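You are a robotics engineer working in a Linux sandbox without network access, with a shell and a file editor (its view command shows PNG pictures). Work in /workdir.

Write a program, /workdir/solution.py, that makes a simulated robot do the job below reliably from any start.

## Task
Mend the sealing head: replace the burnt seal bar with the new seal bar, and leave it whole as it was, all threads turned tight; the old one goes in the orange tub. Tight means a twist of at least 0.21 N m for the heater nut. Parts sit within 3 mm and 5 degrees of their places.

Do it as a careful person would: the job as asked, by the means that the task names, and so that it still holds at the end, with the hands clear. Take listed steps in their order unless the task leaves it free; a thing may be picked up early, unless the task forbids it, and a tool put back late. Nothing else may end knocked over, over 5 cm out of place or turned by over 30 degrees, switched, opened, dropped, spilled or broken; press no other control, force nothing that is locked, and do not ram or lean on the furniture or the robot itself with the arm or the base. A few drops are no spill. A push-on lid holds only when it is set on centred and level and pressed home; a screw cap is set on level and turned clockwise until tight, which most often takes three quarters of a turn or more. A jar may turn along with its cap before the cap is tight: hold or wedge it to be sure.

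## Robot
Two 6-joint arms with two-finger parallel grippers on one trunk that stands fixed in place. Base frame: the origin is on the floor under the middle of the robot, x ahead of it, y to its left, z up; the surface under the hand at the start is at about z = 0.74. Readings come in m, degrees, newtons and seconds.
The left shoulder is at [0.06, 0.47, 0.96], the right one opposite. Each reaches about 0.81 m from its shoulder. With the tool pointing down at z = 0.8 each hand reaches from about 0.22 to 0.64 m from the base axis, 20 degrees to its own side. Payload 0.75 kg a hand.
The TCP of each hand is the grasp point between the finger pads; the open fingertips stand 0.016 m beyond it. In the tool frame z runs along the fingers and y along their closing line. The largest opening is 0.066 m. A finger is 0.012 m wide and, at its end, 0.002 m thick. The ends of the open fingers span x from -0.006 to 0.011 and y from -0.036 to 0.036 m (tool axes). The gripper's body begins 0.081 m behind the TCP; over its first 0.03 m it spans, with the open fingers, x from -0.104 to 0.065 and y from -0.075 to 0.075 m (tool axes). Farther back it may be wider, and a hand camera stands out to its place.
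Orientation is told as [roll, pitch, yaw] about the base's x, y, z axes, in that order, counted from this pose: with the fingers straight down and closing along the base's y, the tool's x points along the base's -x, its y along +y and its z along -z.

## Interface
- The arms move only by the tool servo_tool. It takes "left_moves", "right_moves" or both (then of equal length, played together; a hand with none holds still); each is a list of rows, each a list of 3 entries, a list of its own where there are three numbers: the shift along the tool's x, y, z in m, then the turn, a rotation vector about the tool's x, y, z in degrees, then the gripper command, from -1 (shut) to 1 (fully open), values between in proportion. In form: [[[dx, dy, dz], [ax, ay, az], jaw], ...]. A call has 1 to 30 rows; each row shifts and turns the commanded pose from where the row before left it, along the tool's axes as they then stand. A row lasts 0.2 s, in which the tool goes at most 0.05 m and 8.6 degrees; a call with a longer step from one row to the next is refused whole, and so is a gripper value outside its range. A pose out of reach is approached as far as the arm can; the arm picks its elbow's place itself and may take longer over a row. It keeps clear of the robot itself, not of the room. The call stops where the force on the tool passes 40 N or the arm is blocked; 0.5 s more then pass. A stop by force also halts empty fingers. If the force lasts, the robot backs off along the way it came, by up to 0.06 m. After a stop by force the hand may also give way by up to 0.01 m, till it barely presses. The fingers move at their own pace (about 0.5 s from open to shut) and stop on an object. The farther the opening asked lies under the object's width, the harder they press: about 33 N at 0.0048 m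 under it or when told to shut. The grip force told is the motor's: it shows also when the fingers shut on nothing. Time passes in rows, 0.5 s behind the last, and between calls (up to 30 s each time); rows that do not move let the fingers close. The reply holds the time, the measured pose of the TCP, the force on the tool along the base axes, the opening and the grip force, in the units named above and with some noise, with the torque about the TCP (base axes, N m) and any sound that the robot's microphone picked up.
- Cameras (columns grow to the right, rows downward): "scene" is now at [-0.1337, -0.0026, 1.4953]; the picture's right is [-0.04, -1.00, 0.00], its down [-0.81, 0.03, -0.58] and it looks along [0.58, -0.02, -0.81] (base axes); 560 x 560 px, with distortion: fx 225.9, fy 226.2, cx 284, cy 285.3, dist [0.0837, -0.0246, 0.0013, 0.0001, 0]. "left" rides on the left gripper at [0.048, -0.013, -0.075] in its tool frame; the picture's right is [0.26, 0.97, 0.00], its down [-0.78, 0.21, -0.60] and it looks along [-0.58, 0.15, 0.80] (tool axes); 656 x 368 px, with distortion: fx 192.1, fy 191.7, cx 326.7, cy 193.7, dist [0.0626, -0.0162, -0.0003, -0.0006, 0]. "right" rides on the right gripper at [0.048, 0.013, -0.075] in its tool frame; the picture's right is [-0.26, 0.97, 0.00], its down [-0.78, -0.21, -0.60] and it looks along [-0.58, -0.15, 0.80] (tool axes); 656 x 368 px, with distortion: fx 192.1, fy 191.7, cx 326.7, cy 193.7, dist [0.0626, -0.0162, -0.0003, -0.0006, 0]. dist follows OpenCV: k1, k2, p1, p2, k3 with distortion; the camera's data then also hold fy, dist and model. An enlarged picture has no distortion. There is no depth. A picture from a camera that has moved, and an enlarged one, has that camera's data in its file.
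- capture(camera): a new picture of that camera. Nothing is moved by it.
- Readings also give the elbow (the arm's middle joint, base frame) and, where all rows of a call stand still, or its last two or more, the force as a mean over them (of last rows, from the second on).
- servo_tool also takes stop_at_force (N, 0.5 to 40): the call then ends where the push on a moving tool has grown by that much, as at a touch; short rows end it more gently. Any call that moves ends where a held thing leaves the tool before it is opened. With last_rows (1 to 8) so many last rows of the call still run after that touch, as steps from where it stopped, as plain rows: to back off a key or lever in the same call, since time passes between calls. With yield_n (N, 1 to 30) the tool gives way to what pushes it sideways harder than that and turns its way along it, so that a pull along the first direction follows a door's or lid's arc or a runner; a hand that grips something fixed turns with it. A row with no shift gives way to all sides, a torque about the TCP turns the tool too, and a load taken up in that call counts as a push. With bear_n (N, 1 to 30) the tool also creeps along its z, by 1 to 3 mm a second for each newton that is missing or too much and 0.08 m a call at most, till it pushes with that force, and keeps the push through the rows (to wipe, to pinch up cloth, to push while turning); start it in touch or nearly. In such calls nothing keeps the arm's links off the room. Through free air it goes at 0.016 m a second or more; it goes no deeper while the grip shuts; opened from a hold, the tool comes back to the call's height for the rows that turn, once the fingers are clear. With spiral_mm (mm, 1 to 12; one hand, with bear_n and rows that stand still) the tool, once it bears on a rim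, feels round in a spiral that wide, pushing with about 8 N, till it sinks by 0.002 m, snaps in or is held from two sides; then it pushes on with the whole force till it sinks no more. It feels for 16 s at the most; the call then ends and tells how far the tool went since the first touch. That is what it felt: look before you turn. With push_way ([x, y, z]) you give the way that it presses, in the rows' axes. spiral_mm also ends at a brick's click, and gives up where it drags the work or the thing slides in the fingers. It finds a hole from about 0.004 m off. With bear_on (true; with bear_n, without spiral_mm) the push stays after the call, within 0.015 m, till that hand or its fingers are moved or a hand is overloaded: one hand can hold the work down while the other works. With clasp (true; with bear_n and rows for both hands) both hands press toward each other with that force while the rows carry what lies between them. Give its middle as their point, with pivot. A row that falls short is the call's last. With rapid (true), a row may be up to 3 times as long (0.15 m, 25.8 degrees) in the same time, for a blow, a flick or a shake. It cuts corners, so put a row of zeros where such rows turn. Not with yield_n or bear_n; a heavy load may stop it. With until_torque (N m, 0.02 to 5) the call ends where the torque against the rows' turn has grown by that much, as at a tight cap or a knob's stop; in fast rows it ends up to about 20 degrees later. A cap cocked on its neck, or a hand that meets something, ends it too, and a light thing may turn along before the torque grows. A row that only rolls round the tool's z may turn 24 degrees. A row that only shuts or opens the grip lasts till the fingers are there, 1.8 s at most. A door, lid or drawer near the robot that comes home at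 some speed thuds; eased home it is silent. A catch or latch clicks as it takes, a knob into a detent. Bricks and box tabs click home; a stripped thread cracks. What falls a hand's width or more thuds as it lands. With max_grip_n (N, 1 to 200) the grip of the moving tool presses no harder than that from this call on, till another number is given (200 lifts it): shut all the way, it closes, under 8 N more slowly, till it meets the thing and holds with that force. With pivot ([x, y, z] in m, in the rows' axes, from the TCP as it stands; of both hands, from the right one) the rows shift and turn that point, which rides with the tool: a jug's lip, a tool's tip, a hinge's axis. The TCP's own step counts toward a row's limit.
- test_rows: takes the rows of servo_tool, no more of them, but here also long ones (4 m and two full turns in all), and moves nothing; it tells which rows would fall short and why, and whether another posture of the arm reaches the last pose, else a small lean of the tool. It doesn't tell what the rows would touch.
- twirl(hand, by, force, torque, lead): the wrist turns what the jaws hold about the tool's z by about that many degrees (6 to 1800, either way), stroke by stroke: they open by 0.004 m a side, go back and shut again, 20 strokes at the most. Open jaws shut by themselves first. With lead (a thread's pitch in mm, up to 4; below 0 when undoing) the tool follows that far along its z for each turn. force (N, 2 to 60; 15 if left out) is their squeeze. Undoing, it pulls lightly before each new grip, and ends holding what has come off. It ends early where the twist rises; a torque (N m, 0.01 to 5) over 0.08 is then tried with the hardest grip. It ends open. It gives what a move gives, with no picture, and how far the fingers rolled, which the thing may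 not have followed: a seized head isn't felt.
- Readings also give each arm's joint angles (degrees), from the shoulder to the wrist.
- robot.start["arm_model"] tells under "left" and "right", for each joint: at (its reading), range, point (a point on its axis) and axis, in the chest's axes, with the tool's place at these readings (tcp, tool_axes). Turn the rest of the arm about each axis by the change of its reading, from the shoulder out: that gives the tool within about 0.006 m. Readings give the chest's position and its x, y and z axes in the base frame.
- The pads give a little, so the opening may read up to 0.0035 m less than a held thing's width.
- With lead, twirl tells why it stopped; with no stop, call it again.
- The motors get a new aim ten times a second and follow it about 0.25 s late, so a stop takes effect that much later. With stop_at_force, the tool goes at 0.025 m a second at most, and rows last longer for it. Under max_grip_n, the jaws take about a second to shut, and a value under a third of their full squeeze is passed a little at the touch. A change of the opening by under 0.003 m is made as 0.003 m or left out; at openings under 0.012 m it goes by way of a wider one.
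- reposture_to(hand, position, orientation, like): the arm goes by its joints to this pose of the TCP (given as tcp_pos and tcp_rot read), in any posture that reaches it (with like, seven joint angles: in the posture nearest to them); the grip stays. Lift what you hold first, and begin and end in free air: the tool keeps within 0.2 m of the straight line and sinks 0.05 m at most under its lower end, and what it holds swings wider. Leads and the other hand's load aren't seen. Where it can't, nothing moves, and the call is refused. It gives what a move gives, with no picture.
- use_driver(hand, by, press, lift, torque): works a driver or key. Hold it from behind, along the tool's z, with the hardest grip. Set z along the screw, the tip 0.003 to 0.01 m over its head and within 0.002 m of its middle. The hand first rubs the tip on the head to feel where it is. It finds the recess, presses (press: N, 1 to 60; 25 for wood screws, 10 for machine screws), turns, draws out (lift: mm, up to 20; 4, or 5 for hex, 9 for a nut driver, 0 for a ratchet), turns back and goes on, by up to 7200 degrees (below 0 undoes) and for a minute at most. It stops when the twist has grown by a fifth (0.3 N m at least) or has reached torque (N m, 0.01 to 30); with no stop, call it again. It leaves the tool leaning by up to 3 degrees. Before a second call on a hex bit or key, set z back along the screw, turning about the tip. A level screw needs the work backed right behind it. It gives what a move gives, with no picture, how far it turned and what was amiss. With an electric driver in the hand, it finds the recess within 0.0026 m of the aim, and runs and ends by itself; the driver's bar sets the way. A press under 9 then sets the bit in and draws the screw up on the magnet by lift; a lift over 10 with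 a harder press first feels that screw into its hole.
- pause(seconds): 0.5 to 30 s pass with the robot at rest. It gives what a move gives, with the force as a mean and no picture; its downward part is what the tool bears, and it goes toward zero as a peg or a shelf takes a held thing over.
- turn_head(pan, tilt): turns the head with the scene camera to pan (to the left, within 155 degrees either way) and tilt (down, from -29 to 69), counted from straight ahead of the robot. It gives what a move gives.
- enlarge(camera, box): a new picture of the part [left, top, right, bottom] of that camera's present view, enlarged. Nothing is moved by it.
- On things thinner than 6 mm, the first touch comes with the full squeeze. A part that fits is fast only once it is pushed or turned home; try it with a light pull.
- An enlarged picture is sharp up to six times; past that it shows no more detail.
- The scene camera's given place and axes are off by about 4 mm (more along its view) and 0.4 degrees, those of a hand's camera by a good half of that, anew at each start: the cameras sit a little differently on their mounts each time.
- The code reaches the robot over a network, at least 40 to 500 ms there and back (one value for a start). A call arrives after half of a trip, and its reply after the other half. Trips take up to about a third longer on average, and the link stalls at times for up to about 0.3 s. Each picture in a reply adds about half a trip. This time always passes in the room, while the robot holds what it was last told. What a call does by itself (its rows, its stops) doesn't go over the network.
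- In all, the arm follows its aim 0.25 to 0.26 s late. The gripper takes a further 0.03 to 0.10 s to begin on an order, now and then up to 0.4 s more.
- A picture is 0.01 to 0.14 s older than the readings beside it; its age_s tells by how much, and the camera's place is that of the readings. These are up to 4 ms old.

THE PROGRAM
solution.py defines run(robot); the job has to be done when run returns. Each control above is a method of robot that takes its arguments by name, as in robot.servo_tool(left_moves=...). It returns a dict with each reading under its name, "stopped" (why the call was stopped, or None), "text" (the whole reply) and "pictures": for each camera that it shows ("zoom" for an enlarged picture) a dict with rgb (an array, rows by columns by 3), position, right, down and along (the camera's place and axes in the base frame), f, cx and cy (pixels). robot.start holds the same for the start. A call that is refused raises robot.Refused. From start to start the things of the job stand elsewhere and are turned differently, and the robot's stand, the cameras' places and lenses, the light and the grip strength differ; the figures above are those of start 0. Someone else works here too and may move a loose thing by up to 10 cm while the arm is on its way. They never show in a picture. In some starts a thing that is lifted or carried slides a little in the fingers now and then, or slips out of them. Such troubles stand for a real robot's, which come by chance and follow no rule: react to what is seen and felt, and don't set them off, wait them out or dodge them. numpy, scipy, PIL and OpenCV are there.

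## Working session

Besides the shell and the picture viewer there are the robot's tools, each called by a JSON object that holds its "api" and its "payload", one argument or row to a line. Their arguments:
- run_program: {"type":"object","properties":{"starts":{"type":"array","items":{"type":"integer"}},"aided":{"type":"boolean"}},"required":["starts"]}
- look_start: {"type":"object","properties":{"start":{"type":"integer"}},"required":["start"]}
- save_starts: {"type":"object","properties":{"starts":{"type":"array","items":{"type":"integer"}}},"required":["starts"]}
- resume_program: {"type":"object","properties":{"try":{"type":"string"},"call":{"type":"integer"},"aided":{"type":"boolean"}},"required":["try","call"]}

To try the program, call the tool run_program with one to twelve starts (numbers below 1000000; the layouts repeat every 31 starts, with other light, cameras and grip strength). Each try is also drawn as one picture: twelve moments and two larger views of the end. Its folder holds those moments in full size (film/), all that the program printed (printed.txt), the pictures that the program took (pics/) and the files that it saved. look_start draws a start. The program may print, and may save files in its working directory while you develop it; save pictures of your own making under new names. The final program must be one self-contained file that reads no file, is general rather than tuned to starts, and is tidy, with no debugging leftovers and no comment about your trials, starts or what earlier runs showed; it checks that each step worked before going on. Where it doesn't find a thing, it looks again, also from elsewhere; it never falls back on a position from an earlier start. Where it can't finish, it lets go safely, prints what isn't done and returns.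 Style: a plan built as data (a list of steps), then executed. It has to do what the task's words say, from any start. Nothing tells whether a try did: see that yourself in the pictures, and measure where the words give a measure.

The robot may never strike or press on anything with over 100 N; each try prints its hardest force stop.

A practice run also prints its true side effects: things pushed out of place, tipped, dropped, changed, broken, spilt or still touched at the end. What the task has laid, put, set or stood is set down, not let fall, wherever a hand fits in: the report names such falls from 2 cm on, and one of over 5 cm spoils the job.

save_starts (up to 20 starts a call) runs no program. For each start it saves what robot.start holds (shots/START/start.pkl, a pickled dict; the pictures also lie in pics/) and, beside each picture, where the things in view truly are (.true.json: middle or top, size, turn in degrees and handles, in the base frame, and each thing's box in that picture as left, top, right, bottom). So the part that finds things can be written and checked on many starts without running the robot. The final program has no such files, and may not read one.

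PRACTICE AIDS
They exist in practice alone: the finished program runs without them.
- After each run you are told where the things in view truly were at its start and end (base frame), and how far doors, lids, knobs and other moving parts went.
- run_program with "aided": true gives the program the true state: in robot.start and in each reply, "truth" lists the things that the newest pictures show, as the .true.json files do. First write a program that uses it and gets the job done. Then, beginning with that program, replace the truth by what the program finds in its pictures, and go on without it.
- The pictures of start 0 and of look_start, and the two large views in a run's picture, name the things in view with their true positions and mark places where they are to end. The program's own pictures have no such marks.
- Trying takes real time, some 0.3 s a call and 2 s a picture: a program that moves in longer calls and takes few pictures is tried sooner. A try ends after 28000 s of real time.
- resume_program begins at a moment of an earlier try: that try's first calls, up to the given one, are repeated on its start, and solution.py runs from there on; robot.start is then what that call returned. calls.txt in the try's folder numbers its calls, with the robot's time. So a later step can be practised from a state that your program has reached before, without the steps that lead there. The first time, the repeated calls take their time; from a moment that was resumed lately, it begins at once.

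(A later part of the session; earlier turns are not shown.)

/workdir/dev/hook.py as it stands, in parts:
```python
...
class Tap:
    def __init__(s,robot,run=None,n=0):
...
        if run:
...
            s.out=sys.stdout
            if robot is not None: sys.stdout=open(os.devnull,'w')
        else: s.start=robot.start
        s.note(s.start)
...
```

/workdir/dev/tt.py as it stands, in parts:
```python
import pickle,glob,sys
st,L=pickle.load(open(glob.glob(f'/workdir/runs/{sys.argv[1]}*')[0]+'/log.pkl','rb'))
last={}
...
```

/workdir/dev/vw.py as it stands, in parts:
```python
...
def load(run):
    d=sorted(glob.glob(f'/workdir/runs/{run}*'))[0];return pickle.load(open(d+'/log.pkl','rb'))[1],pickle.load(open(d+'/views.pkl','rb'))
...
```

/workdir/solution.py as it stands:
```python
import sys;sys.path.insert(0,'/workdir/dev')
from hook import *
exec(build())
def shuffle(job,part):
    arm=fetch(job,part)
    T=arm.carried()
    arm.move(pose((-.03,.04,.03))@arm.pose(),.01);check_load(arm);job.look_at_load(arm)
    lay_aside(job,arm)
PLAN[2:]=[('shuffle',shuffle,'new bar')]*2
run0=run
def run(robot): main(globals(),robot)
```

{"api": "run_program", "payload": {
  "starts": [1,6,25,29,27,19,26,12,11,16,22,30],
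  "aided": true
}}

```text
start 1: the program ran to its end; ended at 96 s after 71 calls; force stops 0; side effects: none; picture: runs/029_start1/film.png
truly, at the start (base frame, m): head carrier middle [0.401, 0.031, 0.778], turned -50.0 degrees; new seal bar middle [0.34, 0.331, 0.754], turned 146.0 degrees; heater block middle [0.401, 0.031, 0.795], turned -50.0 degrees; heater nut middle [0.367, 0.072, 0.809], turned -50.0 degrees; heater nut middle [0.435, -0.011, 0.809], turned -50.0 degrees; burnt seal bar middle [0.401, 0.031, 0.772], turned -50.0 degrees; orange tub top [0.463, -0.211, 0.743], turned -94.0 degrees; orange tub middle [0.463, -0.211, 0.757], turned -94.0 degrees
truly, at the end (base frame, m): head carrier middle [0.401, 0.031, 0.778], turned -50.0 degrees; new seal bar middle [0.337, 0.323, 0.753], turned 146.0 degrees; heater block middle [0.401, 0.031, 0.795], turned -50.0 degrees; heater nut middle [0.367, 0.072, 0.809], turned -50.0 degrees; heater nut middle [0.435, -0.011, 0.809], turned -50.0 degrees; burnt seal bar middle [0.401, 0.031, 0.772], turned -50.0 degrees; orange tub top [0.463, -0.211, 0.743], turned -94.0 degrees; repair kit board middle [0.492, 0.396, 0.744], turned -86.0 degrees; orange tub middle [0.463, -0.211, 0.757], turned -94.0 degrees
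  trouble: the new bar is not between the fingers [2:17]
  trouble: the new bar is not between the fingers [2:34]
  trouble: the new bar is not between the fingers [2:52]
  trouble: the new bar is not between the fingers [2:67]
Not done: shuffle; shuffle [2:71]
calls 71 real 164

start 6: the program ran to its end; ended at 117 s after 70 calls; force stops 0; side effects: none; picture: runs/029_start6/film.png
truly, at the start (base frame, m): head carrier middle [0.446, -0.087, 0.778], turned -100.0 degrees; new seal bar middle [0.31, 0.138, 0.756], turned -101.0 degrees; heater block middle [0.446, -0.087, 0.795], turned -100.0 degrees; heater nut middle [0.456, -0.034, 0.809], turned -100.0 degrees; heater nut middle [0.437, -0.14, 0.809], turned -100.0 degrees; burnt seal bar middle [0.446, -0.087, 0.772], turned -100.0 degrees; orange tub top [0.41, -0.324, 0.743], turned -66.0 degrees; orange tub middle [0.41, -0.324, 0.757], turned -66.0 degrees; repair kit board middle [0.396, 0.29, 0.744], turned -90.0 degrees; leaflet middle [0.722, 0.001, 0.873], turned -98.0 degrees
truly, at the end (base frame, m): head carrier middle [0.446, -0.087, 0.778], turned -100.0 degrees; new seal bar middle [0.427, 0.211, 0.758], turned -1.0 degrees; heater block middle [0.446, -0.087, 0.795], turned -100.0 degrees; heater nut middle [0.456, -0.034, 0.809], turned -100.0 degrees; heater nut middle [0.437, -0.14, 0.809], turned -100.0 degrees; burnt seal bar middle [0.446, -0.087, 0.772], turned -100.0 degrees; orange tub top [0.41, -0.324, 0.743], turned -66.0 degrees; repair kit board middle [0.396, 0.29, 0.744], turned -90.0 degrees; orange tub middle [0.41, -0.324, 0.757], turned -66.0 degrees; leaflet middle [0.722, 0.001, 0.873], turned -98.0 degrees
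The sealing head is mended. [3:70]
calls 70 real 200

start 25: the program ran to its end; ended at 64 s after 47 calls; force stops 0; side effects: none; picture: runs/029_start25/film.png
truly, at the start (base frame, m): head carrier middle [0.417, -0.08, 0.778], turned -77.0 degrees; new seal bar middle [0.356, 0.185, 0.757], turned -144.0 degrees; heater block middle [0.417, -0.08, 0.795], turned -77.0 degrees; heater nut middle [0.405, -0.027, 0.809], turned -77.0 degrees; heater nut middle [0.43, -0.132, 0.809], turned -77.0 degrees; burnt seal bar middle [0.417, -0.08, 0.772], turned -77.0 degrees; orange tub top [0.465, -0.277, 0.743], turned -80.0 degrees; orange tub middle [0.465, -0.277, 0.757], turned -80.0 degrees; repair kit board middle [0.496, 0.301, 0.744], turned -92.0 degrees
truly, at the end (base frame, m): head carrier middle [0.417, -0.08, 0.778], turned -77.0 degrees; new seal bar middle [0.319, 0.196, 0.75], turned 97.0 degrees; heater block middle [0.417, -0.08, 0.795], turned -77.0 degrees; heater nut middle [0.405, -0.027, 0.809], turned -77.0 degrees; heater nut middle [0.43, -0.132, 0.809], turned -77.0 degrees; burnt seal bar middle [0.417, -0.08, 0.772], turned -77.0 degrees; orange tub top [0.465, -0.277, 0.743], turned -80.0 degrees; repair kit board middle [0.496, 0.301, 0.744], turned -92.0 degrees; orange tub middle [0.465, -0.277, 0.757], turned -80.0 degrees
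The sealing head is mended. [3:47]
calls 47 real 118

start 29: the program ran to its end; ended at 155 s after 106 calls; force stops 0; side effects: none; picture: runs/029_start29/film.png
truly, at the start (base frame, m): head carrier middle [0.462, 0.077, 0.778], turned -156.0 degrees; new seal bar middle [0.612, 0.183, 0.756], turned 37.0 degrees; heater block middle [0.462, 0.077, 0.795], turned -156.0 degrees; heater nut middle [0.511, 0.099, 0.809], turned -156.0 degrees; heater nut middle [0.412, 0.055, 0.809], turned -156.0 degrees; burnt seal bar middle [0.462, 0.077, 0.772], turned -156.0 degrees; orange tub top [0.528, -0.284, 0.743], turned -91.0 degrees; orange tub middle [0.528, -0.284, 0.757], turned -91.0 degrees
truly, at the end (base frame, m): head carrier middle [0.462, 0.077, 0.778], turned -156.0 degrees; new seal bar middle [0.385, 0.177, 0.75], turned -64.0 degrees; heater block middle [0.462, 0.077, 0.795], turned -156.0 degrees; heater nut middle [0.511, 0.099, 0.809], turned -156.0 degrees; heater nut middle [0.412, 0.055, 0.809], turned -156.0 degrees; burnt seal bar middle [0.462, 0.077, 0.772], turned -156.0 degrees; orange tub top [0.528, -0.284, 0.743], turned -91.0 degrees; repair kit board middle [0.546, 0.346, 0.744], turned -99.0 degrees; orange tub middle [0.528, -0.284, 0.757], turned -91.0 degrees
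  trouble: the new bar is not where it was [3:41]
  stop 59 stopped in row 5 (left hand): the held thing left the tool; the commanded pose is now the measured one [3:58]
  trouble: the left arm was stopped on its way [3:59]
  stop 78 stopped in row 9 (left hand): the held thing left the tool; the commanded pose is now the measured one [3:77]
  trouble: the left arm was stopped on its way [3:78]
The sealing head is mended. [3:106]
calls 106 real 239

start 27: the program ran to its end; ended at 106 s after 70 calls; force stops 0; side effects: none; picture: runs/029_start27/film.png
truly, at the start (base frame, m): head carrier middle [0.452, 0.064, 0.778], turned -71.0 degrees; new seal bar middle [0.622, 0.103, 0.75], turned -148.0 degrees; heater block middle [0.452, 0.064, 0.795], turned -71.0 degrees; heater nut middle [0.435, 0.116, 0.809], turned -71.0 degrees; heater nut middle [0.47, 0.013, 0.809], turned -71.0 degrees; burnt seal bar middle [0.452, 0.064, 0.772], turned -71.0 degrees; orange tub top [0.513, -0.223, 0.743], turned -106.0 degrees; orange tub middle [0.513, -0.223, 0.757], turned -106.0 degrees
truly, at the end (base frame, m): head carrier middle [0.452, 0.064, 0.778], turned -71.0 degrees; new seal bar middle [0.45, 0.319, 0.758], turned 179.0 degrees; heater block middle [0.452, 0.064, 0.795], turned -71.0 degrees; heater nut middle [0.435, 0.116, 0.809], turned -71.0 degrees; heater nut middle [0.47, 0.013, 0.809], turned -71.0 degrees; burnt seal bar middle [0.452, 0.064, 0.772], turned -71.0 degrees; orange tub top [0.513, -0.223, 0.743], turned -106.0 degrees; repair kit board middle [0.495, 0.4, 0.744], turned -90.0 degrees; orange tub middle [0.513, -0.223, 0.757], turned -106.0 degrees; leaflet middle [0.825, 0.091, 0.873], turned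 -81.0 degrees
  stop 45 stopped in row 6 (left hand): the held thing left the tool; the commanded pose is now the measured one [3:44]
  trouble: the left arm was stopped on its way [3:45]
The sealing head is mended. [3:70]
calls 70 real 173

start 19: the program ran to its end; ended at 75 s after 46 calls; force stops 0; side effects: none; picture: runs/029_start19/film.png
truly, at the start (base frame, m): head carrier middle [0.395, -0.084, 0.778], turned -72.0 degrees; new seal bar middle [0.521, 0.098, 0.75], turned 4.0 degrees; heater block middle [0.395, -0.084, 0.795], turned -72.0 degrees; heater nut middle [0.378, -0.033, 0.809], turned -72.0 degrees; heater nut middle [0.412, -0.136, 0.809], turned -72.0 degrees; burnt seal bar middle [0.395, -0.084, 0.772], turned -72.0 degrees; orange tub top [0.39, -0.331, 0.743], turned -68.0 degrees; orange tub middle [0.39, -0.331, 0.757], turned -68.0 degrees; repair kit board middle [0.394, 0.292, 0.744], turned -93.0 degrees; leaflet middle [0.686, -0.05, 0.873], turned -94.0 degrees
truly, at the end (base frame, m): head carrier middle [0.395, -0.084, 0.778], turned -72.0 degrees; new seal bar middle [0.466, 0.25, 0.758], turned -91.0 degrees; heater block middle [0.395, -0.084, 0.795], turned -72.0 degrees; heater nut middle [0.378, -0.033, 0.809], turned -72.0 degrees; heater nut middle [0.412, -0.136, 0.809], turned -72.0 degrees; burnt seal bar middle [0.395, -0.084, 0.772], turned -72.0 degrees; orange tub top [0.39, -0.331, 0.743], turned -68.0 degrees; repair kit board middle [0.394, 0.292, 0.744], turned -93.0 degrees; orange tub middle [0.39, -0.331, 0.757], turned -68.0 degrees; leaflet middle [0.686, -0.05, 0.873], turned -94.0 degrees; anti-static t-shirt middle [0.852, 0.423, 0.784], its own corners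 (two of the hem, then the upper outer ends) [[0.758, 0.414, 0.744], [0.863, 0.442, 0.742], [0.771, 0.293, 0.752], [0.782, 0.482, 0.741]], the middle of its top edge [0.962, 0.39, 0.745], 12% lying open
The sealing head is mended. [3:46]
calls 46 real 132

start 26: the program ran to its end; ended at 69 s after 48 calls; force stops 0; side effects: none; picture: runs/029_start26/film.png
truly, at the start (base frame, m): head carrier middle [0.375, -0.001, 0.778], turned -115.0 degrees; new seal bar middle [0.504, 0.11, 0.75], turned 114.0 degrees; heater block middle [0.375, -0.001, 0.795], turned -115.0 degrees; heater nut middle [0.398, 0.048, 0.809], turned -115.0 degrees; heater nut middle [0.352, -0.05, 0.809], turned -115.0 degrees; burnt seal bar middle [0.375, -0.001, 0.772], turned -115.0 degrees; orange tub top [0.34, -0.251, 0.743], turned -64.0 degrees; orange tub middle [0.34, -0.251, 0.757], turned -64.0 degrees; repair kit board middle [0.387, 0.338, 0.744], turned -91.0 degrees; leaflet middle [0.682, 0.034, 0.873], turned -82.0 degrees
truly, at the end (base frame, m): head carrier middle [0.375, -0.001, 0.778], turned -115.0 degrees; new seal bar middle [0.432, 0.328, 0.758], turned 149.0 degrees; heater block middle [0.375, -0.001, 0.795], turned -115.0 degrees; heater nut middle [0.398, 0.048, 0.809], turned -115.0 degrees; heater nut middle [0.352, -0.05, 0.809], turned -115.0 degrees; burnt seal bar middle [0.375, -0.001, 0.772], turned -115.0 degrees; orange tub top [0.34, -0.251, 0.743], turned -64.0 degrees; repair kit board middle [0.387, 0.338, 0.744], turned -91.0 degrees; air filter middle [0.66, 0.41, 0.747], turned 96.0 degrees; orange tub middle [0.34, -0.251, 0.757], turned -64.0 degrees; leaflet middle [0.682, 0.034, 0.873], turned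 -82.0 degrees; anti-static t-shirt middle [0.852, 0.472, 0.784], its own corners (two of the hem, then the upper outer ends) [[0.758, 0.464, 0.744], [0.863, 0.492, 0.742], [0.771, 0.343, 0.752], [0.782, 0.532, 0.741]], the middle of its top edge [0.962, 0.44, 0.745], 12% lying open
The sealing head is mended. [3:48]
calls 48 real 123

start 12: the program ran to its end; ended at 77 s after 49 calls; force stops 0; side effects: none; picture: runs/029_start12/film.png
truly, at the start (base frame, m): head carrier middle [0.465, 0.072, 0.778], turned -70.0 degrees; new seal bar middle [0.327, 0.228, 0.75], turned -39.0 degrees; heater block middle [0.465, 0.072, 0.795], turned -70.0 degrees; heater nut middle [0.447, 0.123, 0.809], turned -70.0 degrees; heater nut middle [0.484, 0.022, 0.809], turned -70.0 degrees; burnt seal bar middle [0.465, 0.072, 0.772], turned -70.0 degrees; orange tub top [0.473, -0.242, 0.743], turned -108.0 degrees; orange tub middle [0.473, -0.242, 0.757], turned -108.0 degrees; repair kit board middle [0.505, 0.334, 0.744], turned -90.0 degrees
truly, at the end (base frame, m): head carrier middle [0.465, 0.072, 0.778], turned -70.0 degrees; new seal bar middle [0.341, 0.203, 0.75], turned -83.0 degrees; heater block middle [0.465, 0.072, 0.795], turned -70.0 degrees; heater nut middle [0.447, 0.123, 0.809], turned -70.0 degrees; heater nut middle [0.484, 0.022, 0.809], turned -70.0 degrees; burnt seal bar middle [0.465, 0.072, 0.772], turned -70.0 degrees; orange tub top [0.473, -0.242, 0.743], turned -108.0 degrees; repair kit board middle [0.505, 0.334, 0.744], turned -90.0 degrees; orange tub middle [0.473, -0.242, 0.757], turned -108.0 degrees
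The sealing head is mended. [3:49]
calls 49 real 132

start 11: the program ran to its end; ended at 70 s after 50 calls; force stops 0; side effects: none; picture: runs/029_start11/film.png
truly, at the start (base frame, m): head carrier middle [0.516, 0.13, 0.778], turned -53.0 degrees; new seal bar middle [0.378, 0.197, 0.75], turned 60.0 degrees; heater block middle [0.516, 0.13, 0.795], turned -53.0 degrees; heater nut middle [0.483, 0.174, 0.809], turned -53.0 degrees; heater nut middle [0.548, 0.087, 0.809], turned -53.0 degrees; burnt seal bar middle [0.516, 0.13, 0.772], turned -53.0 degrees; orange tub top [0.454, -0.226, 0.743], turned -113.0 degrees; orange tub middle [0.454, -0.226, 0.757], turned -113.0 degrees; repair kit board middle [0.464, 0.391, 0.744], turned -93.0 degrees
truly, at the end (base frame, m): head carrier middle [0.516, 0.13, 0.778], turned -53.0 degrees; new seal bar middle [0.363, 0.207, 0.75], turned 179.0 degrees; heater block middle [0.516, 0.13, 0.795], turned -53.0 degrees; heater nut middle [0.483, 0.174, 0.809], turned -53.0 degrees; heater nut middle [0.548, 0.087, 0.809], turned -53.0 degrees; burnt seal bar middle [0.516, 0.13, 0.772], turned -53.0 degrees; orange tub top [0.454, -0.226, 0.743], turned -113.0 degrees; repair kit board middle [0.464, 0.391, 0.744], turned -93.0 degrees; orange tub middle [0.454, -0.226, 0.757], turned -113.0 degrees; leaflet middle [0.768, 0.052, 0.873], turned -85.0 degrees
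The sealing head is mended. [3:50]
calls 50 real 125

start 16: the program ran to its end; ended at 88 s after 50 calls; force stops 0; side effects: none; picture: runs/029_start16/film.png
truly, at the start (base frame, m): head carrier middle [0.446, 0.045, 0.778], turned -59.0 degrees; new seal bar middle [0.311, 0.196, 0.75], turned 144.0 degrees; heater block middle [0.446, 0.045, 0.795], turned -59.0 degrees; heater nut middle [0.418, 0.091, 0.809], turned -59.0 degrees; heater nut middle [0.474, -0.002, 0.809], turned -59.0 degrees; burnt seal bar middle [0.446, 0.045, 0.772], turned -59.0 degrees; orange tub top [0.394, -0.216, 0.743], turned -114.0 degrees; orange tub middle [0.394, -0.216, 0.757], turned -114.0 degrees; repair kit board middle [0.444, 0.446, 0.744], turned -82.0 degrees
truly, at the end (base frame, m): head carrier middle [0.446, 0.045, 0.778], turned -59.0 degrees; new seal bar middle [0.353, 0.197, 0.75], turned 117.0 degrees; heater block middle [0.446, 0.045, 0.795], turned -59.0 degrees; heater nut middle [0.418, 0.091, 0.809], turned -59.0 degrees; heater nut middle [0.474, -0.002, 0.809], turned -59.0 degrees; burnt seal bar middle [0.446, 0.045, 0.772], turned -59.0 degrees; orange tub top [0.394, -0.216, 0.743], turned -114.0 degrees; repair kit board middle [0.444, 0.446, 0.744], turned -82.0 degrees; orange tub middle [0.394, -0.216, 0.757], turned -114.0 degrees; leaflet middle [0.736, 0.151, 0.873], turned -89.0 degrees
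The sealing head is mended. [3:50]
calls 50 real 154

start 22: the program ran to its end; ended at 73 s after 51 calls; force stops 0; side effects: none; picture: runs/029_start22/film.png
truly, at the start (base frame, m): head carrier middle [0.472, 0.113, 0.778], turned -101.0 degrees; new seal bar middle [0.315, 0.451, 0.758], turned -143.0 degrees; heater block middle [0.472, 0.113, 0.795], turned -101.0 degrees; heater nut middle [0.483, 0.166, 0.809], turned -101.0 degrees; heater nut middle [0.461, 0.061, 0.809], turned -101.0 degrees; burnt seal bar middle [0.472, 0.113, 0.772], turned -101.0 degrees; orange tub top [0.409, -0.161, 0.743], turned -72.0 degrees; repair kit board middle [0.378, 0.42, 0.744], turned -94.0 degrees; orange tub middle [0.409, -0.161, 0.757], turned -72.0 degrees
truly, at the end (base frame, m): head carrier middle [0.472, 0.113, 0.778], turned -101.0 degrees; new seal bar middle [0.289, 0.187, 0.75], turned 121.0 degrees; heater block middle [0.472, 0.113, 0.795], turned -101.0 degrees; heater nut middle [0.483, 0.166, 0.809], turned -101.0 degrees; heater nut middle [0.461, 0.061, 0.809], turned -101.0 degrees; burnt seal bar middle [0.472, 0.113, 0.772], turned -101.0 degrees; orange tub top [0.409, -0.161, 0.743], turned -72.0 degrees; repair kit board middle [0.378, 0.42, 0.744], turned -94.0 degrees; orange tub middle [0.409, -0.161, 0.757], turned -72.0 degrees; leaflet middle [0.704, 0.122, 0.873], turned -90.0 degrees
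The sealing head is mended. [3:51]
calls 51 real 128

start 30: the program ran to its end; ended at 104 s after 67 calls; force stops 0; side effects: none; picture: runs/029_start30/film.png
truly, at the start (base frame, m): head carrier middle [0.403, -0.107, 0.778], turned -115.0 degrees; new seal bar middle [0.432, 0.086, 0.75], turned -101.0 degrees; heater block middle [0.403, -0.107, 0.795], turned -115.0 degrees; heater nut middle [0.426, -0.058, 0.809], turned -115.0 degrees; heater nut middle [0.381, -0.156, 0.809], turned -115.0 degrees; burnt seal bar middle [0.403, -0.107, 0.772], turned -115.0 degrees; orange tub top [0.377, -0.304, 0.743], turned -90.0 degrees; orange tub middle [0.377, -0.304, 0.757], turned -90.0 degrees; repair kit board middle [0.356, 0.295, 0.744], turned -92.0 degrees; leaflet middle [0.671, -0.036, 0.873], turned -73.0 degrees
truly, at the end (base frame, m): head carrier middle [0.403, -0.107, 0.778], turned -115.0 degrees; new seal bar middle [0.398, 0.226, 0.758], turned 32.0 degrees; heater block middle [0.403, -0.107, 0.795], turned -115.0 degrees; heater nut middle [0.426, -0.058, 0.809], turned -115.0 degrees; heater nut middle [0.381, -0.156, 0.809], turned -115.0 degrees; burnt seal bar middle [0.403, -0.107, 0.772], turned -115.0 degrees; orange tub top [0.377, -0.304, 0.743], turned -90.0 degrees; repair kit board middle [0.356, 0.295, 0.744], turned -92.0 degrees; orange tub middle [0.377, -0.304, 0.757], turned -90.0 degrees; leaflet middle [0.671, -0.036, 0.873], turned -73.0 degrees
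The sealing head is mended. [3:67]
calls 67 real 184
```

```bash
cd /workdir && cat > dev/tb.py <<'E'
"""trace with the truth of a thing: tb.py RUN a b name"""
import sys,glob,pickle,re
d=sorted(glob.glob(f'/workdir/runs/{sys.argv[1]}*'))[0];a,b=map(int,sys.argv[2:4]);names=sys.argv[4:]
s,L=pickle.load(open(d+'/log.pkl','rb'));n=0;last=None
for l in open(d+'/trace.txt'):
    m=re.match(r'  (\d+) ',l)
    if m: n=int(m.group(1))
    if a<=n<=b and 'locate head' not in l and 'locate tub' not in l:
        t=''
        if m and names and not isinstance(L[n-1][2],str):
            t=' '.join('%s y%d t%d'%([round(1000*c) for c in x['centre']],x['yaw'],x['tilt']) for x in L[n-1][2].get('truth',[]) if 'centre' in x and any(k in x['name'] for k in names))
            t,last=('' if t==last else t),t or last
        print(re.sub(r'\s+',' ',l.rstrip())[:125],t and '|| '+t)
E
python3 dev/tb.py 029_start1 5 36 new; echo; python3 dev/tb.py 029_start29 26 92 new; echo;  python3 dev/tb.py 029_start27 30 56 new
```

```text
 7 locate new bar [0.96] [337. 328. 740.] || [340, 331, 754] y146 t26
shuffle 
 [step 2 call 7 t 5.2] 
 7 locate new bar [0.96] [337. 328. 740.] 
 8 l mv [336. 330. 847.] e [-1. 2.3 -1.8 -0.1 0.2 0.2] F [-5. 3. 1.] w 0.043 
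 9 see new bar 0.64 [6.6 2.1 3.1] [-3. -1.4 1.6] 
 10 l mv [342. 322. 795.] e [ 0.8 -0.7 -2. 0.1 0.2 0. ] F [2. 0. 2.] w 0.043 
 11 see new bar 0.69 [-2.4 1.9 -0.3] [ 1.8 0.6 -0. ] 
 12 l mv [343. 324. 769.] e [ 2.9 -1.4 1.4 -0.2 -0.2 -0.3] F [ 2. -1. 4.] w 0.043 
 16 l st [340. 325. 766.] e [-0.3 -0.5 -0.9 0.1 0.2 0.2] F [-2. 2. 1.] w 0.043 
 trouble: the new bar is not between the fingers 
 20 l mv [339. 325. 869.] e [-1.1 1.1 -1. -0.1 -0.2 0.6] F [-0. 0. -5.] w 0.0382 || [340, 329, 754] y146 t26
 21 l mv [279. 440. 948.] e [-1.1 0.4 -1.9 0. 0.2 -0.4] F [ 6. -1. 1.] w 0.0382 
 24 locate new bar [0.9] [340. 325. 743.] 
 25 l mv [341. 325. 853.] e [ 1. 0.1 0.5 -0.2 -0.1 0.3] F [-6. 4. 2.] w 0.0432 
 26 see new bar 0.63 [ 3.5 -4.5 1. ] [-0.9 -1.2 -0. ] 
 27 l mv [342. 320. 796.] e [ 1.4 0.3 -0.5 0. 0.2 -0. ] F [2. 0. 2.] w 0.0432 
 28 see new bar 0.78 [-2.2 2.2 -1.1] [1.3 0.7 0.3] 
 29 l mv [339. 322. 766.] e [-0.9 -0.6 -0.1 -0.1 -0. -0.2] F [ 1. -1. 2.] w 0.0432 
 33 l st [339. 323. 766.] e [-0.4 0. 0.2 0.2 0.5 0.2] F [ 2. -1. 1.] w 0.0432 
 trouble: the new bar is not between the fingers 

 26 l mv [406. 176. 852.] e [ 1.9 -1.3 -0.7 0.6 -0.4 -0.7] F [ 6. -6. -4.] w 0.0236 || [403, 179, 840] y-5 t3
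 27 load 0.51 [2. 0.6 1. ] [ 0. -2.2 0. ] 
 held [ 7.8 -0.6 22.6] tilt 14.0 
 28 l mv! [412. 172. 762.] e [ 5.6 -4.5 1.9 -0.3 -0.9 -0.3] F [-7. 6. 8.] w 0.0236 || [408, 174, 750] y-5 t1
 31 l mv [407. 172. 799.] e [ 1.2 0.6 1.1 0.3 0.2 -0.2] F [ 5. -6. -4.] w 0.0335 || [410, 174, 750] y-4 t0
 32 see new bar 0.65 [ 1.7 -1.8 0.1] [-2.6 -0.6 0.7] 
shuffle 
 [step 3 call 32 t 47.8] 
 33 l mv [390. 170. 873.] e [ 1.6 -1.8 5.6 -0.3 -0.4 -0.2] F [ 2. -0. -3.] w 0.0335 
 34 l mv [280. 443. 950.] e [-0. 3.4 -0.3 -0.6 0.4 -0.8] F [ 6. -1. -0.] w 0.0335 
 37 locate new bar [0.91] [412. 170. 738.] 
 38 l mv [409. 167. 844.] e [-2.5 -3. -2.9 0.1 0. -0.7] F [-6. 5. 0.] w 0.0434 
 39 see new bar 0.74 [-0. 0. 0.5] [ 0.7 -1.3 -0.1] 
 40 l mv [410. 165. 789.] e [-0.9 -4.8 -3.6 0.1 -0.2 -0.6] F [ 1. -1. 3.] w 0.0434 || [459, 187, 750] y-3 t0
 41 see new bar 0.03 [0.4 0.8 0.4] [-0.4 0. 0.3] || [467, 189, 750] y-3 t0
 trouble: the new bar is not where it was 
 42 l mv [412. 166. 875.] e [ 1.5 0.9 4.6 -0.3 -0.4 0.2] F [-0. 1. -5.] w 0.0434 
 43 l mv [281. 441. 949.] e [ 0.9 0.7 -1.1 -0.4 0.7 -0.6] F [ 6. -1. 1.] w 0.0434 
 46 locate new bar [0.74] [444. 193. 740.] 
 47 l mv [444. 193. 852.] e [-0.3 -0.7 2.9 -0.1 -0.5 -0.4] F [-6. 5. 0.] w 0.0434 
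 48 see new bar 0.44 [ 18.6 -22.1 -2.6] [ -0.6 1.6 -39.3] 
 49 l mv [470. 180. 795.] e [-0.8 -7.6 0.3 -0.5 -0.5 0.1] F [-6. 5. 3.] w 0.0434 
 50 see new bar 0.59 [-3.5 -1.3 -2.1] [ 1. -0.1 0.5] 
 51 l mv [465. 185. 758.] e [-3.3 -1. -4.2 0.3 0.3 -0.4] F [ 0. -2. 2.] w 0.0434 
 55 l st [468. 186. 763.] e [ 0.2 -0.3 0.7 -0.2 -0.1 -0. ] F [-7. 6. 2.] w 0.0434 
 57 l mv [467. 187. 808.] e [-1.2 0.9 -1.5 0.1 0.2 -0. ] F [-1. -0. -7.] w 0.0236 || [466, 188, 796] y-3 t1
 58 load 0.67 [ 0.1 -1.4 -1.4] [ 0. 0.4 -0. ] 
 held [ 0.5 -1.4 23.2] tilt 0.4 
 stop 59 stopped in row 5 (left hand): the held thing left the tool; the commanded pose is now the measured one 
 59 l mv [447. 213. 827.] e [ 9.6 -13.8 -11.7 -0. 0. -0.1] F [ 2. -1. 0.] w 0.0 || [465, 176, 750] y22 t0
 trouble: the left arm was stopped on its way 
 62 l mv [456. 208. 883.] e [ 4.7 -2.8 12.6 -0.2 -0.5 -0. ] F [-0. -0. -4.] w 0.0099 
 63 l mv [282. 439. 954.] e [ 1.7 -1.1 3.5 -0.2 0.1 0.6] F [ 6. -2. 2.] w 0.0099 
 66 locate new bar [0.89] [459. 179. 740.] 
 67 l mv [462. 182. 854.] e [ 3.8 3. 4.8 0.1 -0.4 0.2] F [-8. 6. -0.] w 0.0431 
 68 see new bar 0.60 [ 7.3 -9.5 -1. ] [-0.5 -1.6 3.9] 
 69 l mv [470. 171. 796.] e [ 1.3 -1.7 3.5 0.2 -0.2 0.2] F [-8. 6. 2.] w 0.0431 
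 70 see new bar 0.69 [-0.1 1.1 -1.9] [-0.2 -1.6 -0.4] 
 71 l mv [466. 173. 760.] e [-1.6 -0.2 -0.9 0.5 0.3 0.3] F [ 2. -1. 3.] w 0.0431 
 76 l st [467. 174. 759.] e [-0.9 0.4 -1.6 0.5 0.6 -0.2] F [-2. 0. 2.] w 0.0431 
 stop 78 stopped in row 9 (left hand): the held thing left the tool; the commanded pose is now the measured one 
 78 l mv [469. 172. 794.] e [ 1.4 -1.2 -13.7 -0.3 -0.4 -0. ] F [ 2. -2. -0.] w 0.0 || [466, 174, 750] y21 t0
 trouble: the left arm was stopped on its way 
 81 l mv [470. 172. 871.] e [ 0.8 0. 0.7 -0. -0.4 -0.1] F [-0. 0. -4.] w 0.0099 
 82 l mv [279. 439. 949.] e [-1.4 -1.2 -1.2 -0.3 0.1 0. ] F [ 6. -0. -0.] w 0.0099 
 85 locate new bar [0.94] [459. 177. 740.] 
 86 l mv [458. 178. 850.] e [-1.2 1.6 0.6 0.3 -0.1 -0.1] F [-6. 6. 0.] w 0.0431 
 87 see new bar 0.53 [ 9.2 -9.3 1.3] [0. 1.5 3.1] 
 88 l mv [469. 170. 797.] e [ 0. -1. 0.3 -0.1 -0.6 -0.4] F [-7. 5. 2.] w 0.0431 
 89 see new bar 0.57 [-3.1 0.7 -2.8] [-0.1 2.3 -0.7] 
 90 l mv [465. 173. 760.] e [-1.3 3.1 -3.7 0.5 0.2 0.4] F [-2. 1. 2.] w 0.0431 

 30 see new bar 0.65 [0.8 1.9 2.1] [-4. -0.9 0.1] || [403, 205, 750] y180 t0
shuffle 
 [step 3 call 30 t 47.7] 
 31 l mv [405. 232. 867.] e [ 1.1 -0.6 1.5 -0.4 -0.4 0.1] F [ 4. -2. -4.] w 0.066 
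 32 l mv [279. 440. 949.] e [-0.8 0.2 -0.8 -0.1 0.2 -0.1] F [ 6. -2. -0.] w 0.066 
 35 locate new bar [1.06] [404. 201. 741.] 
 36 l mv [401. 204. 848.] e [-2.9 3.1 -2.6 0.5 0.4 0.2] F [-5. 5. 0.] w 0.043 
 37 see new bar 0.61 [ 3.8 -7.1 -1.9] [-0.8 -1.9 0.3] 
 38 l mv [405. 194. 793.] e [-2. -0. -0.7 0.5 0.4 -0.2] F [-4. 4. 2.] w 0.043 
 39 see new bar 0.71 [-2.6 2.4 -0.9] [ 4. -2.2 -0.8] 
 40 l mv [405. 194. 763.] e [ 1. -1.2 -0.1 -0.3 -0.4 -0. ] F [ 1. -1. 2.] w 0.043 
 41 l st [405. 195. 762.] e [ 0.2 -0.3 -0.7 -0.1 -0.2 0.1] F [-1. 0. 3.] w 0.043 
 43 l mv [404. 197. 806.] e [-0.4 1. -2.3 0.3 0.2 -0.1] F [ 2. -1. -7.] w 0.0235 || [403, 205, 794] y180 t1
 44 load 0.70 [ 1.2 -1.3 -1.6] [ 0. -1.3 -0. ] 
 held [ 0.8 -1.3 21.8] tilt 1.3 
 stop 45 stopped in row 6 (left hand): the held thing left the tool; the commanded pose is now the measured one 
 45 l mv [374. 236. 838.] e [ 0.2 -1.3 2.1 -0.2 -0.5 -0. ] F [ 1. 0. -0.] w 0.0 
 trouble: the left arm was stopped on its way 
 48 l mv [377. 236. 875.] e [ 2.1 -0.8 5.5 -0.6 -0.7 0.1] F [ 2. -1. -4.] w 0.01 
 49 l mv [282. 438. 954.] e [ 2. -1.6 3.5 -0.1 -0.7 -0. ] F [ 6. -2. -1.] w 0.01 
 52 locate new bar [0.95] [362. 181. 740.] 
 53 l mv [362. 185. 849.] e [ 0.3 3.4 0.2 0.3 -0.1 0.4] F [-4. 4. 0.] w 0.043 
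 54 see new bar 0.49 [12.3 -5.9 -1. ] [ 0. 3.8 -0.5] 
 55 l mv [374. 176. 794.] e [ 0.6 1.7 1.5 0.4 -0.1 0.2] F [-5. 4. 2.] w 0.043 
 56 see new bar 0.60 [-2.8 1. -0. ] [ 0.8 -2.5 0.6] 
```

```bash
cd /workdir; ls; wc -l src/*.py; cat dev/hook.py dev/mk.py
```

```text
dev
pics
runs
shots
solution.py
src
start0
   87 src/a_geom.py
  239 src/b_arm.py
  190 src/c_sight.py
  135 src/d_shapes.py
   88 src/e_survey.py
  170 src/f_job.py
  306 src/g_moves.py
  220 src/h_plan.py
 1435 total
"""dev harness: builds the solution from src/, logs calls, replays, draws fits"""
import time,glob,os,sys,pickle,json,numpy as np,cv2
np.set_printoptions(precision=2,suppress=True,linewidth=200)
def build(): return ''.join(open(f).read() for f in sorted(glob.glob('/workdir/src/[a-z]_*.py')))
class Tap:
    def __init__(s,robot,run=None,n=0):
        s.robot=robot;s.Refused=getattr(robot,'Refused',Exception);s.log=[];s.old=[];s.truth={};s.t0=time.time();s.cap=1600;s.views={}
        if run:
            d=sorted(glob.glob(f'/workdir/runs/{run}*'))[0];s.start,L=pickle.load(open(d+'/log.pkl','rb'));s.old=L[:n]
            s.out=sys.stdout
            if robot is not None: sys.stdout=open(os.devnull,'w')
        else: s.start=robot.start
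        s.note(s.start)
    def note(s,r):
        seen={}
        for t in r.get('truth',[]):
            if 'centre' in t: seen.setdefault(t['name'],[]).append(t)
        s.truth.update(seen)
    def live(s): return len(s.log)>=len(s.old)
    def __getattr__(s,name):
        def f(**kw):
            i=len(s.log)
            if i>s.cap or time.time()-s.t0>5000: raise SystemExit('harness limit')
            if i<len(s.old):
                e=s.old[i]
                if i==len(s.old)-1 or e[0]!=name: sys.stdout=s.out
                assert e[0]==name,(i,e[0],name);r=e[2]
                if isinstance(r,str): s.log.append(e);raise s.Refused(r)
            else:
                try: r=getattr(s.robot,name)(**kw)
                except s.Refused as x: s.log.append((name,kw,str(x)));print('REFUSED',name,x);raise
                if r.get('stopped'): print('  stop',i+1,r['stopped'])
                odd=[k+':'+str(v) for k,v in r.items() if not k.startswith(('left','right','chest','head','stopped','text','time_s','truth','pictures')) and 'times' not in k]
                if odd: print('  sound',i+1,odd)
            s.log.append((name,kw,r));s.note(r);return r
        return f
    def save(s): pickle.dump((s.start,s.log),open('log.pkl','wb'));pickle.dump(s.views,open('views.pkl','wb'))
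def draw(g,view,T,solids,k=1.5):
    im=cv2.resize(view.rgb,None,fx=k,fy=k,interpolation=cv2.INTER_CUBIC)
    for s,P,uv,n,w in g['outline'](view,g['inv'](view.pose)@T,solids,6.):
        d,st=g['edges'](view.channel(s.channel),uv,n,3)
        for u,a,b in zip(uv,d,st):
            cv2.circle(im,(int((u[0]+.5)*k*16-8),int((u[1]+.5)*k*16-8)),18,(0,0,255) if b>.07 and abs(a)<1.5 else (255,0,255),-1,cv2.LINE_AA,4)
    return im
def watch(g,tap,pics=True):
    old=g['search']
    def search(view,T,solids,*a,**k):
        R,sc=old(view,T,solids,*a,**k);d=g['inv'](T)@R
        print('  fit',len(tap.log),'%.2f'%sc,d[:3,3]*1000,np.degrees(g['rotvec'](d)))
        if pics and tap.live(): cv2.imwrite('v%03d.jpg'%len(tap.log),draw(g,view,R,solids)[...,::-1])
        return R,sc
    g['search']=search
def show(tap,arm,tag='',T=None,g=None):
    r=arm.job.reading;h=arm.side
    e='' if T is None else 'err %s'%(g['gap'](arm.pose(),T)*np.r_[[1000]*3,[57.3]*3])
    print(tag,len(tap.log),'p',arm.pose()[:3,3]*1000,e,'q6',r[h+'_joint angles'][6],'F',r[h+'_contact_force'],'Tz',r[h+'_wrist_torque'][2],'w',r[h+'_grip_width'],r[h+'_grasp_force'])
def tr(tap,*names):
    print('   true',[(n[:10],t['centre'],t['yaw'],t['tilt']) for n in names for t in tap.truth.get(n,[])])

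NAMES={'head':'head carrier','tub':'orange tub','heater block':'heater block','burnt bar':'burnt seal bar','new bar':'new seal bar','left nut':'heater nut','right nut':'heater nut'}
def instrument(g,tap,pics=True):
    """verbose dev prints around the solution's own functions"""
    Job,Arm=g['Job'],g['Arm'];inv=g['inv'];K=np.r_[[1000]*3,[57.3]*3];st={}
    old=g['search']
    def search(view,T,solids,*a,**k):
        R,sc=old(view,T,solids,*a,**k)
        if sc>=st.get('sc',-1) or st.get('view') is not view: st.update(view=view,R=R,sc=sc,solids=solids,T=T)
        return R,sc
    g['search']=search
    def wrap(cls,name,after):
        f=getattr(cls,name)
        def w(self,*a,**k):
            try: return f(self,*a,**k)
            finally: after(self,*a,**k)
        setattr(cls,name,w)
    def fitline(tag):
        d=inv(st['T'])@st['R'];print('  %d %s %.2f'%(len(tap.log),tag,st['sc']),(d[:3,3]*1000).round(1),np.degrees(g['rotvec'](d)).round(1))
        tap.views[len(tap.log)]=dict(tag=tag,cam=st['view'].pose,size=st['view'].size,T=st['T'],R=st['R'],sc=st['sc'],solids=[(s.points,s.channel,s.weight,s.planes is not None) for s in st['solids']])
        if pics and tap.live(): cv2.imwrite('v%03d.jpg'%len(tap.log),draw(g,st['view'],st['R'],st['solids'],1.2)[...,::-1])
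    wrap(Job,'look_at',lambda j,a,t,s:fitline('see '+t.name))
    wrap(Job,'look_at_head',lambda j,a,s:fitline('see head'))
    wrap(Job,'look_at_seat',lambda j,a,t:(fitline('seat '+t.name+' rise %.1f'%(t.rise*1000)),t.thread and print('      in hand',((inv(a.pose())@st['R'])[:3,3]*1000).round(1))))
    def ld(j,a): fitline('load');print('      held',(a.held[:3,3]*1000).round(1),'tilt %.1f'%(g['tilt_of'](a.held)*57.3))
    wrap(Job,'look_at_load',ld)
    wrap(Job,'locate',lambda j,t:print('  %d locate'%len(tap.log),t.name,st.get('found'),None if t.pose is None else (t.pose[:3,3]*1000).round()))
    fd=g['Survey'].find
    def find(s,*a): r=fd(s,*a);st['found']=[round(float(x[1]),2) for x in r[:3]];return r
    g['Survey'].find=find
    def mv(tag):
        def f(a,T,*r,**k):
            print('  %d %s %s'%(len(tap.log),a.side[0],tag+('!' if k.get('free') is False else '')),(a.pose()[:3,3]*1000).round(),'e',(g['gap'](a.pose(),T)*K).round(1),'F',a.get('contact_force').round(),'w',a.width())
        return f
    tw=g['twist']
    def twist(job,arm,nut,torque):
        n=len(tap.log)
        try: a=tw(job,arm,nut,torque);print('      twist angle %.0f'%(a*57.3));return a
        finally: print('      felt',' '.join('%d'%round(100*r[arm.side+'_wrist_torque'][2]) for nm,kw,r in tap.log[n:] if nm=='servo_tool' and len(kw[arm.side+'_moves'])==1 and kw[arm.side+'_moves'][0][2]==-1 and kw[arm.side+'_moves'][0][1][2]>0),'| grip',arm.get('grasp_force'),[r['sound'] for nm,kw,r in tap.log[n:] if not isinstance(r,str) and r.get('sound')])
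    g['twist']=twist
    wrap(Arm,'move',mv('mv'));wrap(Arm,'settle',mv('st'))
    wrap(Arm,'roll',lambda a,to,op,*r,**k:op==0 and print('  %d %s roll'%(len(tap.log),a.side[0]),(a.pose()[:3,3]*1000).round(1),'q6 %.0f'%(a.joints()[5]*57.3),'F',a.get('contact_force').round(),'Tz',a.get('wrist_torque')[2],'w',a.width(),a.job.reading.get('sound','')))
ARM=['command','opening','offsets','lags','mount','mount_shift','sighted','held','gauge'];THING=['rise','fitted','pose','to_go','lean']
def snapshot(job):
    import copy
    return copy.deepcopy(dict(arms={k:({n:getattr(a,n) for n in ARM},a.load and a.load.name) for k,a in job.arms.items()},
        things={k:{n:v for n,v in vars(t).items() if n in THING or n in('tight','spot')} for k,t in job.things.items()},
        job={n:v for n,v in vars(job).items() if n not in('robot','arms','lens','things','head','tub','chart','charted')}))
def restore(job,S):
    for k,(d,load) in S['arms'].items(): vars(job.arms[k]).update(d);job.arms[k].load=load and job.things[load]
    for k,d in S['things'].items(): vars(job.things[k]).update(d)
    vars(job).update(S['job'])
def main(g,robot,run=None,step=0,last=99,pics=True):
    tap=Tap(robot);C={};plan=list(g['PLAN'])
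    if run:
        d=sorted(glob.glob(f'/workdir/runs/{run}*'))[0];C={k:v for k,v in pickle.load(open(d+'/ck.pkl','rb')).items() if k<=step}
        tap.start,L=pickle.load(open(d+'/log.pkl','rb'));tap.log=[(a,b,c if isinstance(c,str) else {k:v for k,v in c.items() if k!='pictures'}) for a,b,c in L[:C[step][0]]]
        init=g['Job'].__init__
        def i2(s,r): init(s,r);restore(s,C[step][1])
        g['Job'].__init__=i2
        plan[step]=(plan[step][0],lambda job,*a,f=plan[step][1]:(job.chart or not any(x.load for x in job.arms.values()) and job.survey(),f(job,*a)),*plan[step][2:])
    def tagged(k,action):
        first=[1]
        def f(job,*a):
            if first: first.pop();C[k]=(len(tap.log),snapshot(job));print(' [step %d call %d t %s]'%(k,len(tap.log),job.reading['time_s']))
            action(job,*a)
            if k==last: C[k+1]=(len(tap.log),snapshot(job));print(' [step %d call %d]'%(k+1,len(tap.log)))
        return f
    g['PLAN'][:]=[(w,tagged(k,a),*n) for k,(w,a,*n) in enumerate(plan)][step:last+1]
    instrument(g,tap,pics)
    import io,traceback
    class Tee:
        def __init__(s): s.f=open('trace.txt','w');s.o=sys.stdout;s.buf=''
        def write(s,t):
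            s.f.write(t);s.buf+=t
            while '\n' in s.buf:
                l,s.buf=s.buf.split('\n',1)
                if l.startswith(('  trouble','Not done','The seal','REFUSED','  stop','EXC','  sound')): s.o.write('%s [%d:%d]\n'%(l[:150],max(C) if C else 0,len(tap.log)))
        def flush(s): s.f.flush()
    sys.stdout=tee=Tee()
    try: g['run0'](tap)
    except Exception: print('EXC',traceback.format_exc()[-140:].replace('\n',' '));print(traceback.format_exc())
    finally: sys.stdout=tee.o;tee.f.close();tap.save();pickle.dump(C,open('ck.pkl','wb'));print('calls',len(tap.log),'real %.0f'%(time.time()-tap.t0))
import sys,glob,pickle
a=sys.argv[1:]+[None]*3
run=None if a[0] in(None,'-') else a[0];step=int(a[1] or 0);last=int(a[2] or 99)
open('/workdir/solution.py','w').write("""import sys;sys.path.insert(0,'/workdir/dev')
from hook import *
exec(build())
run0=run
def run(robot): main(globals(),robot,%r,%d,%d)
"""%(run,step,last))
if run:
    d=sorted(glob.glob(f'/workdir/runs/{run}*'))[0];print('resume',d.split('/')[-1],'call',pickle.load(open(d+'/ck.pkl','rb'))[step][0])
```

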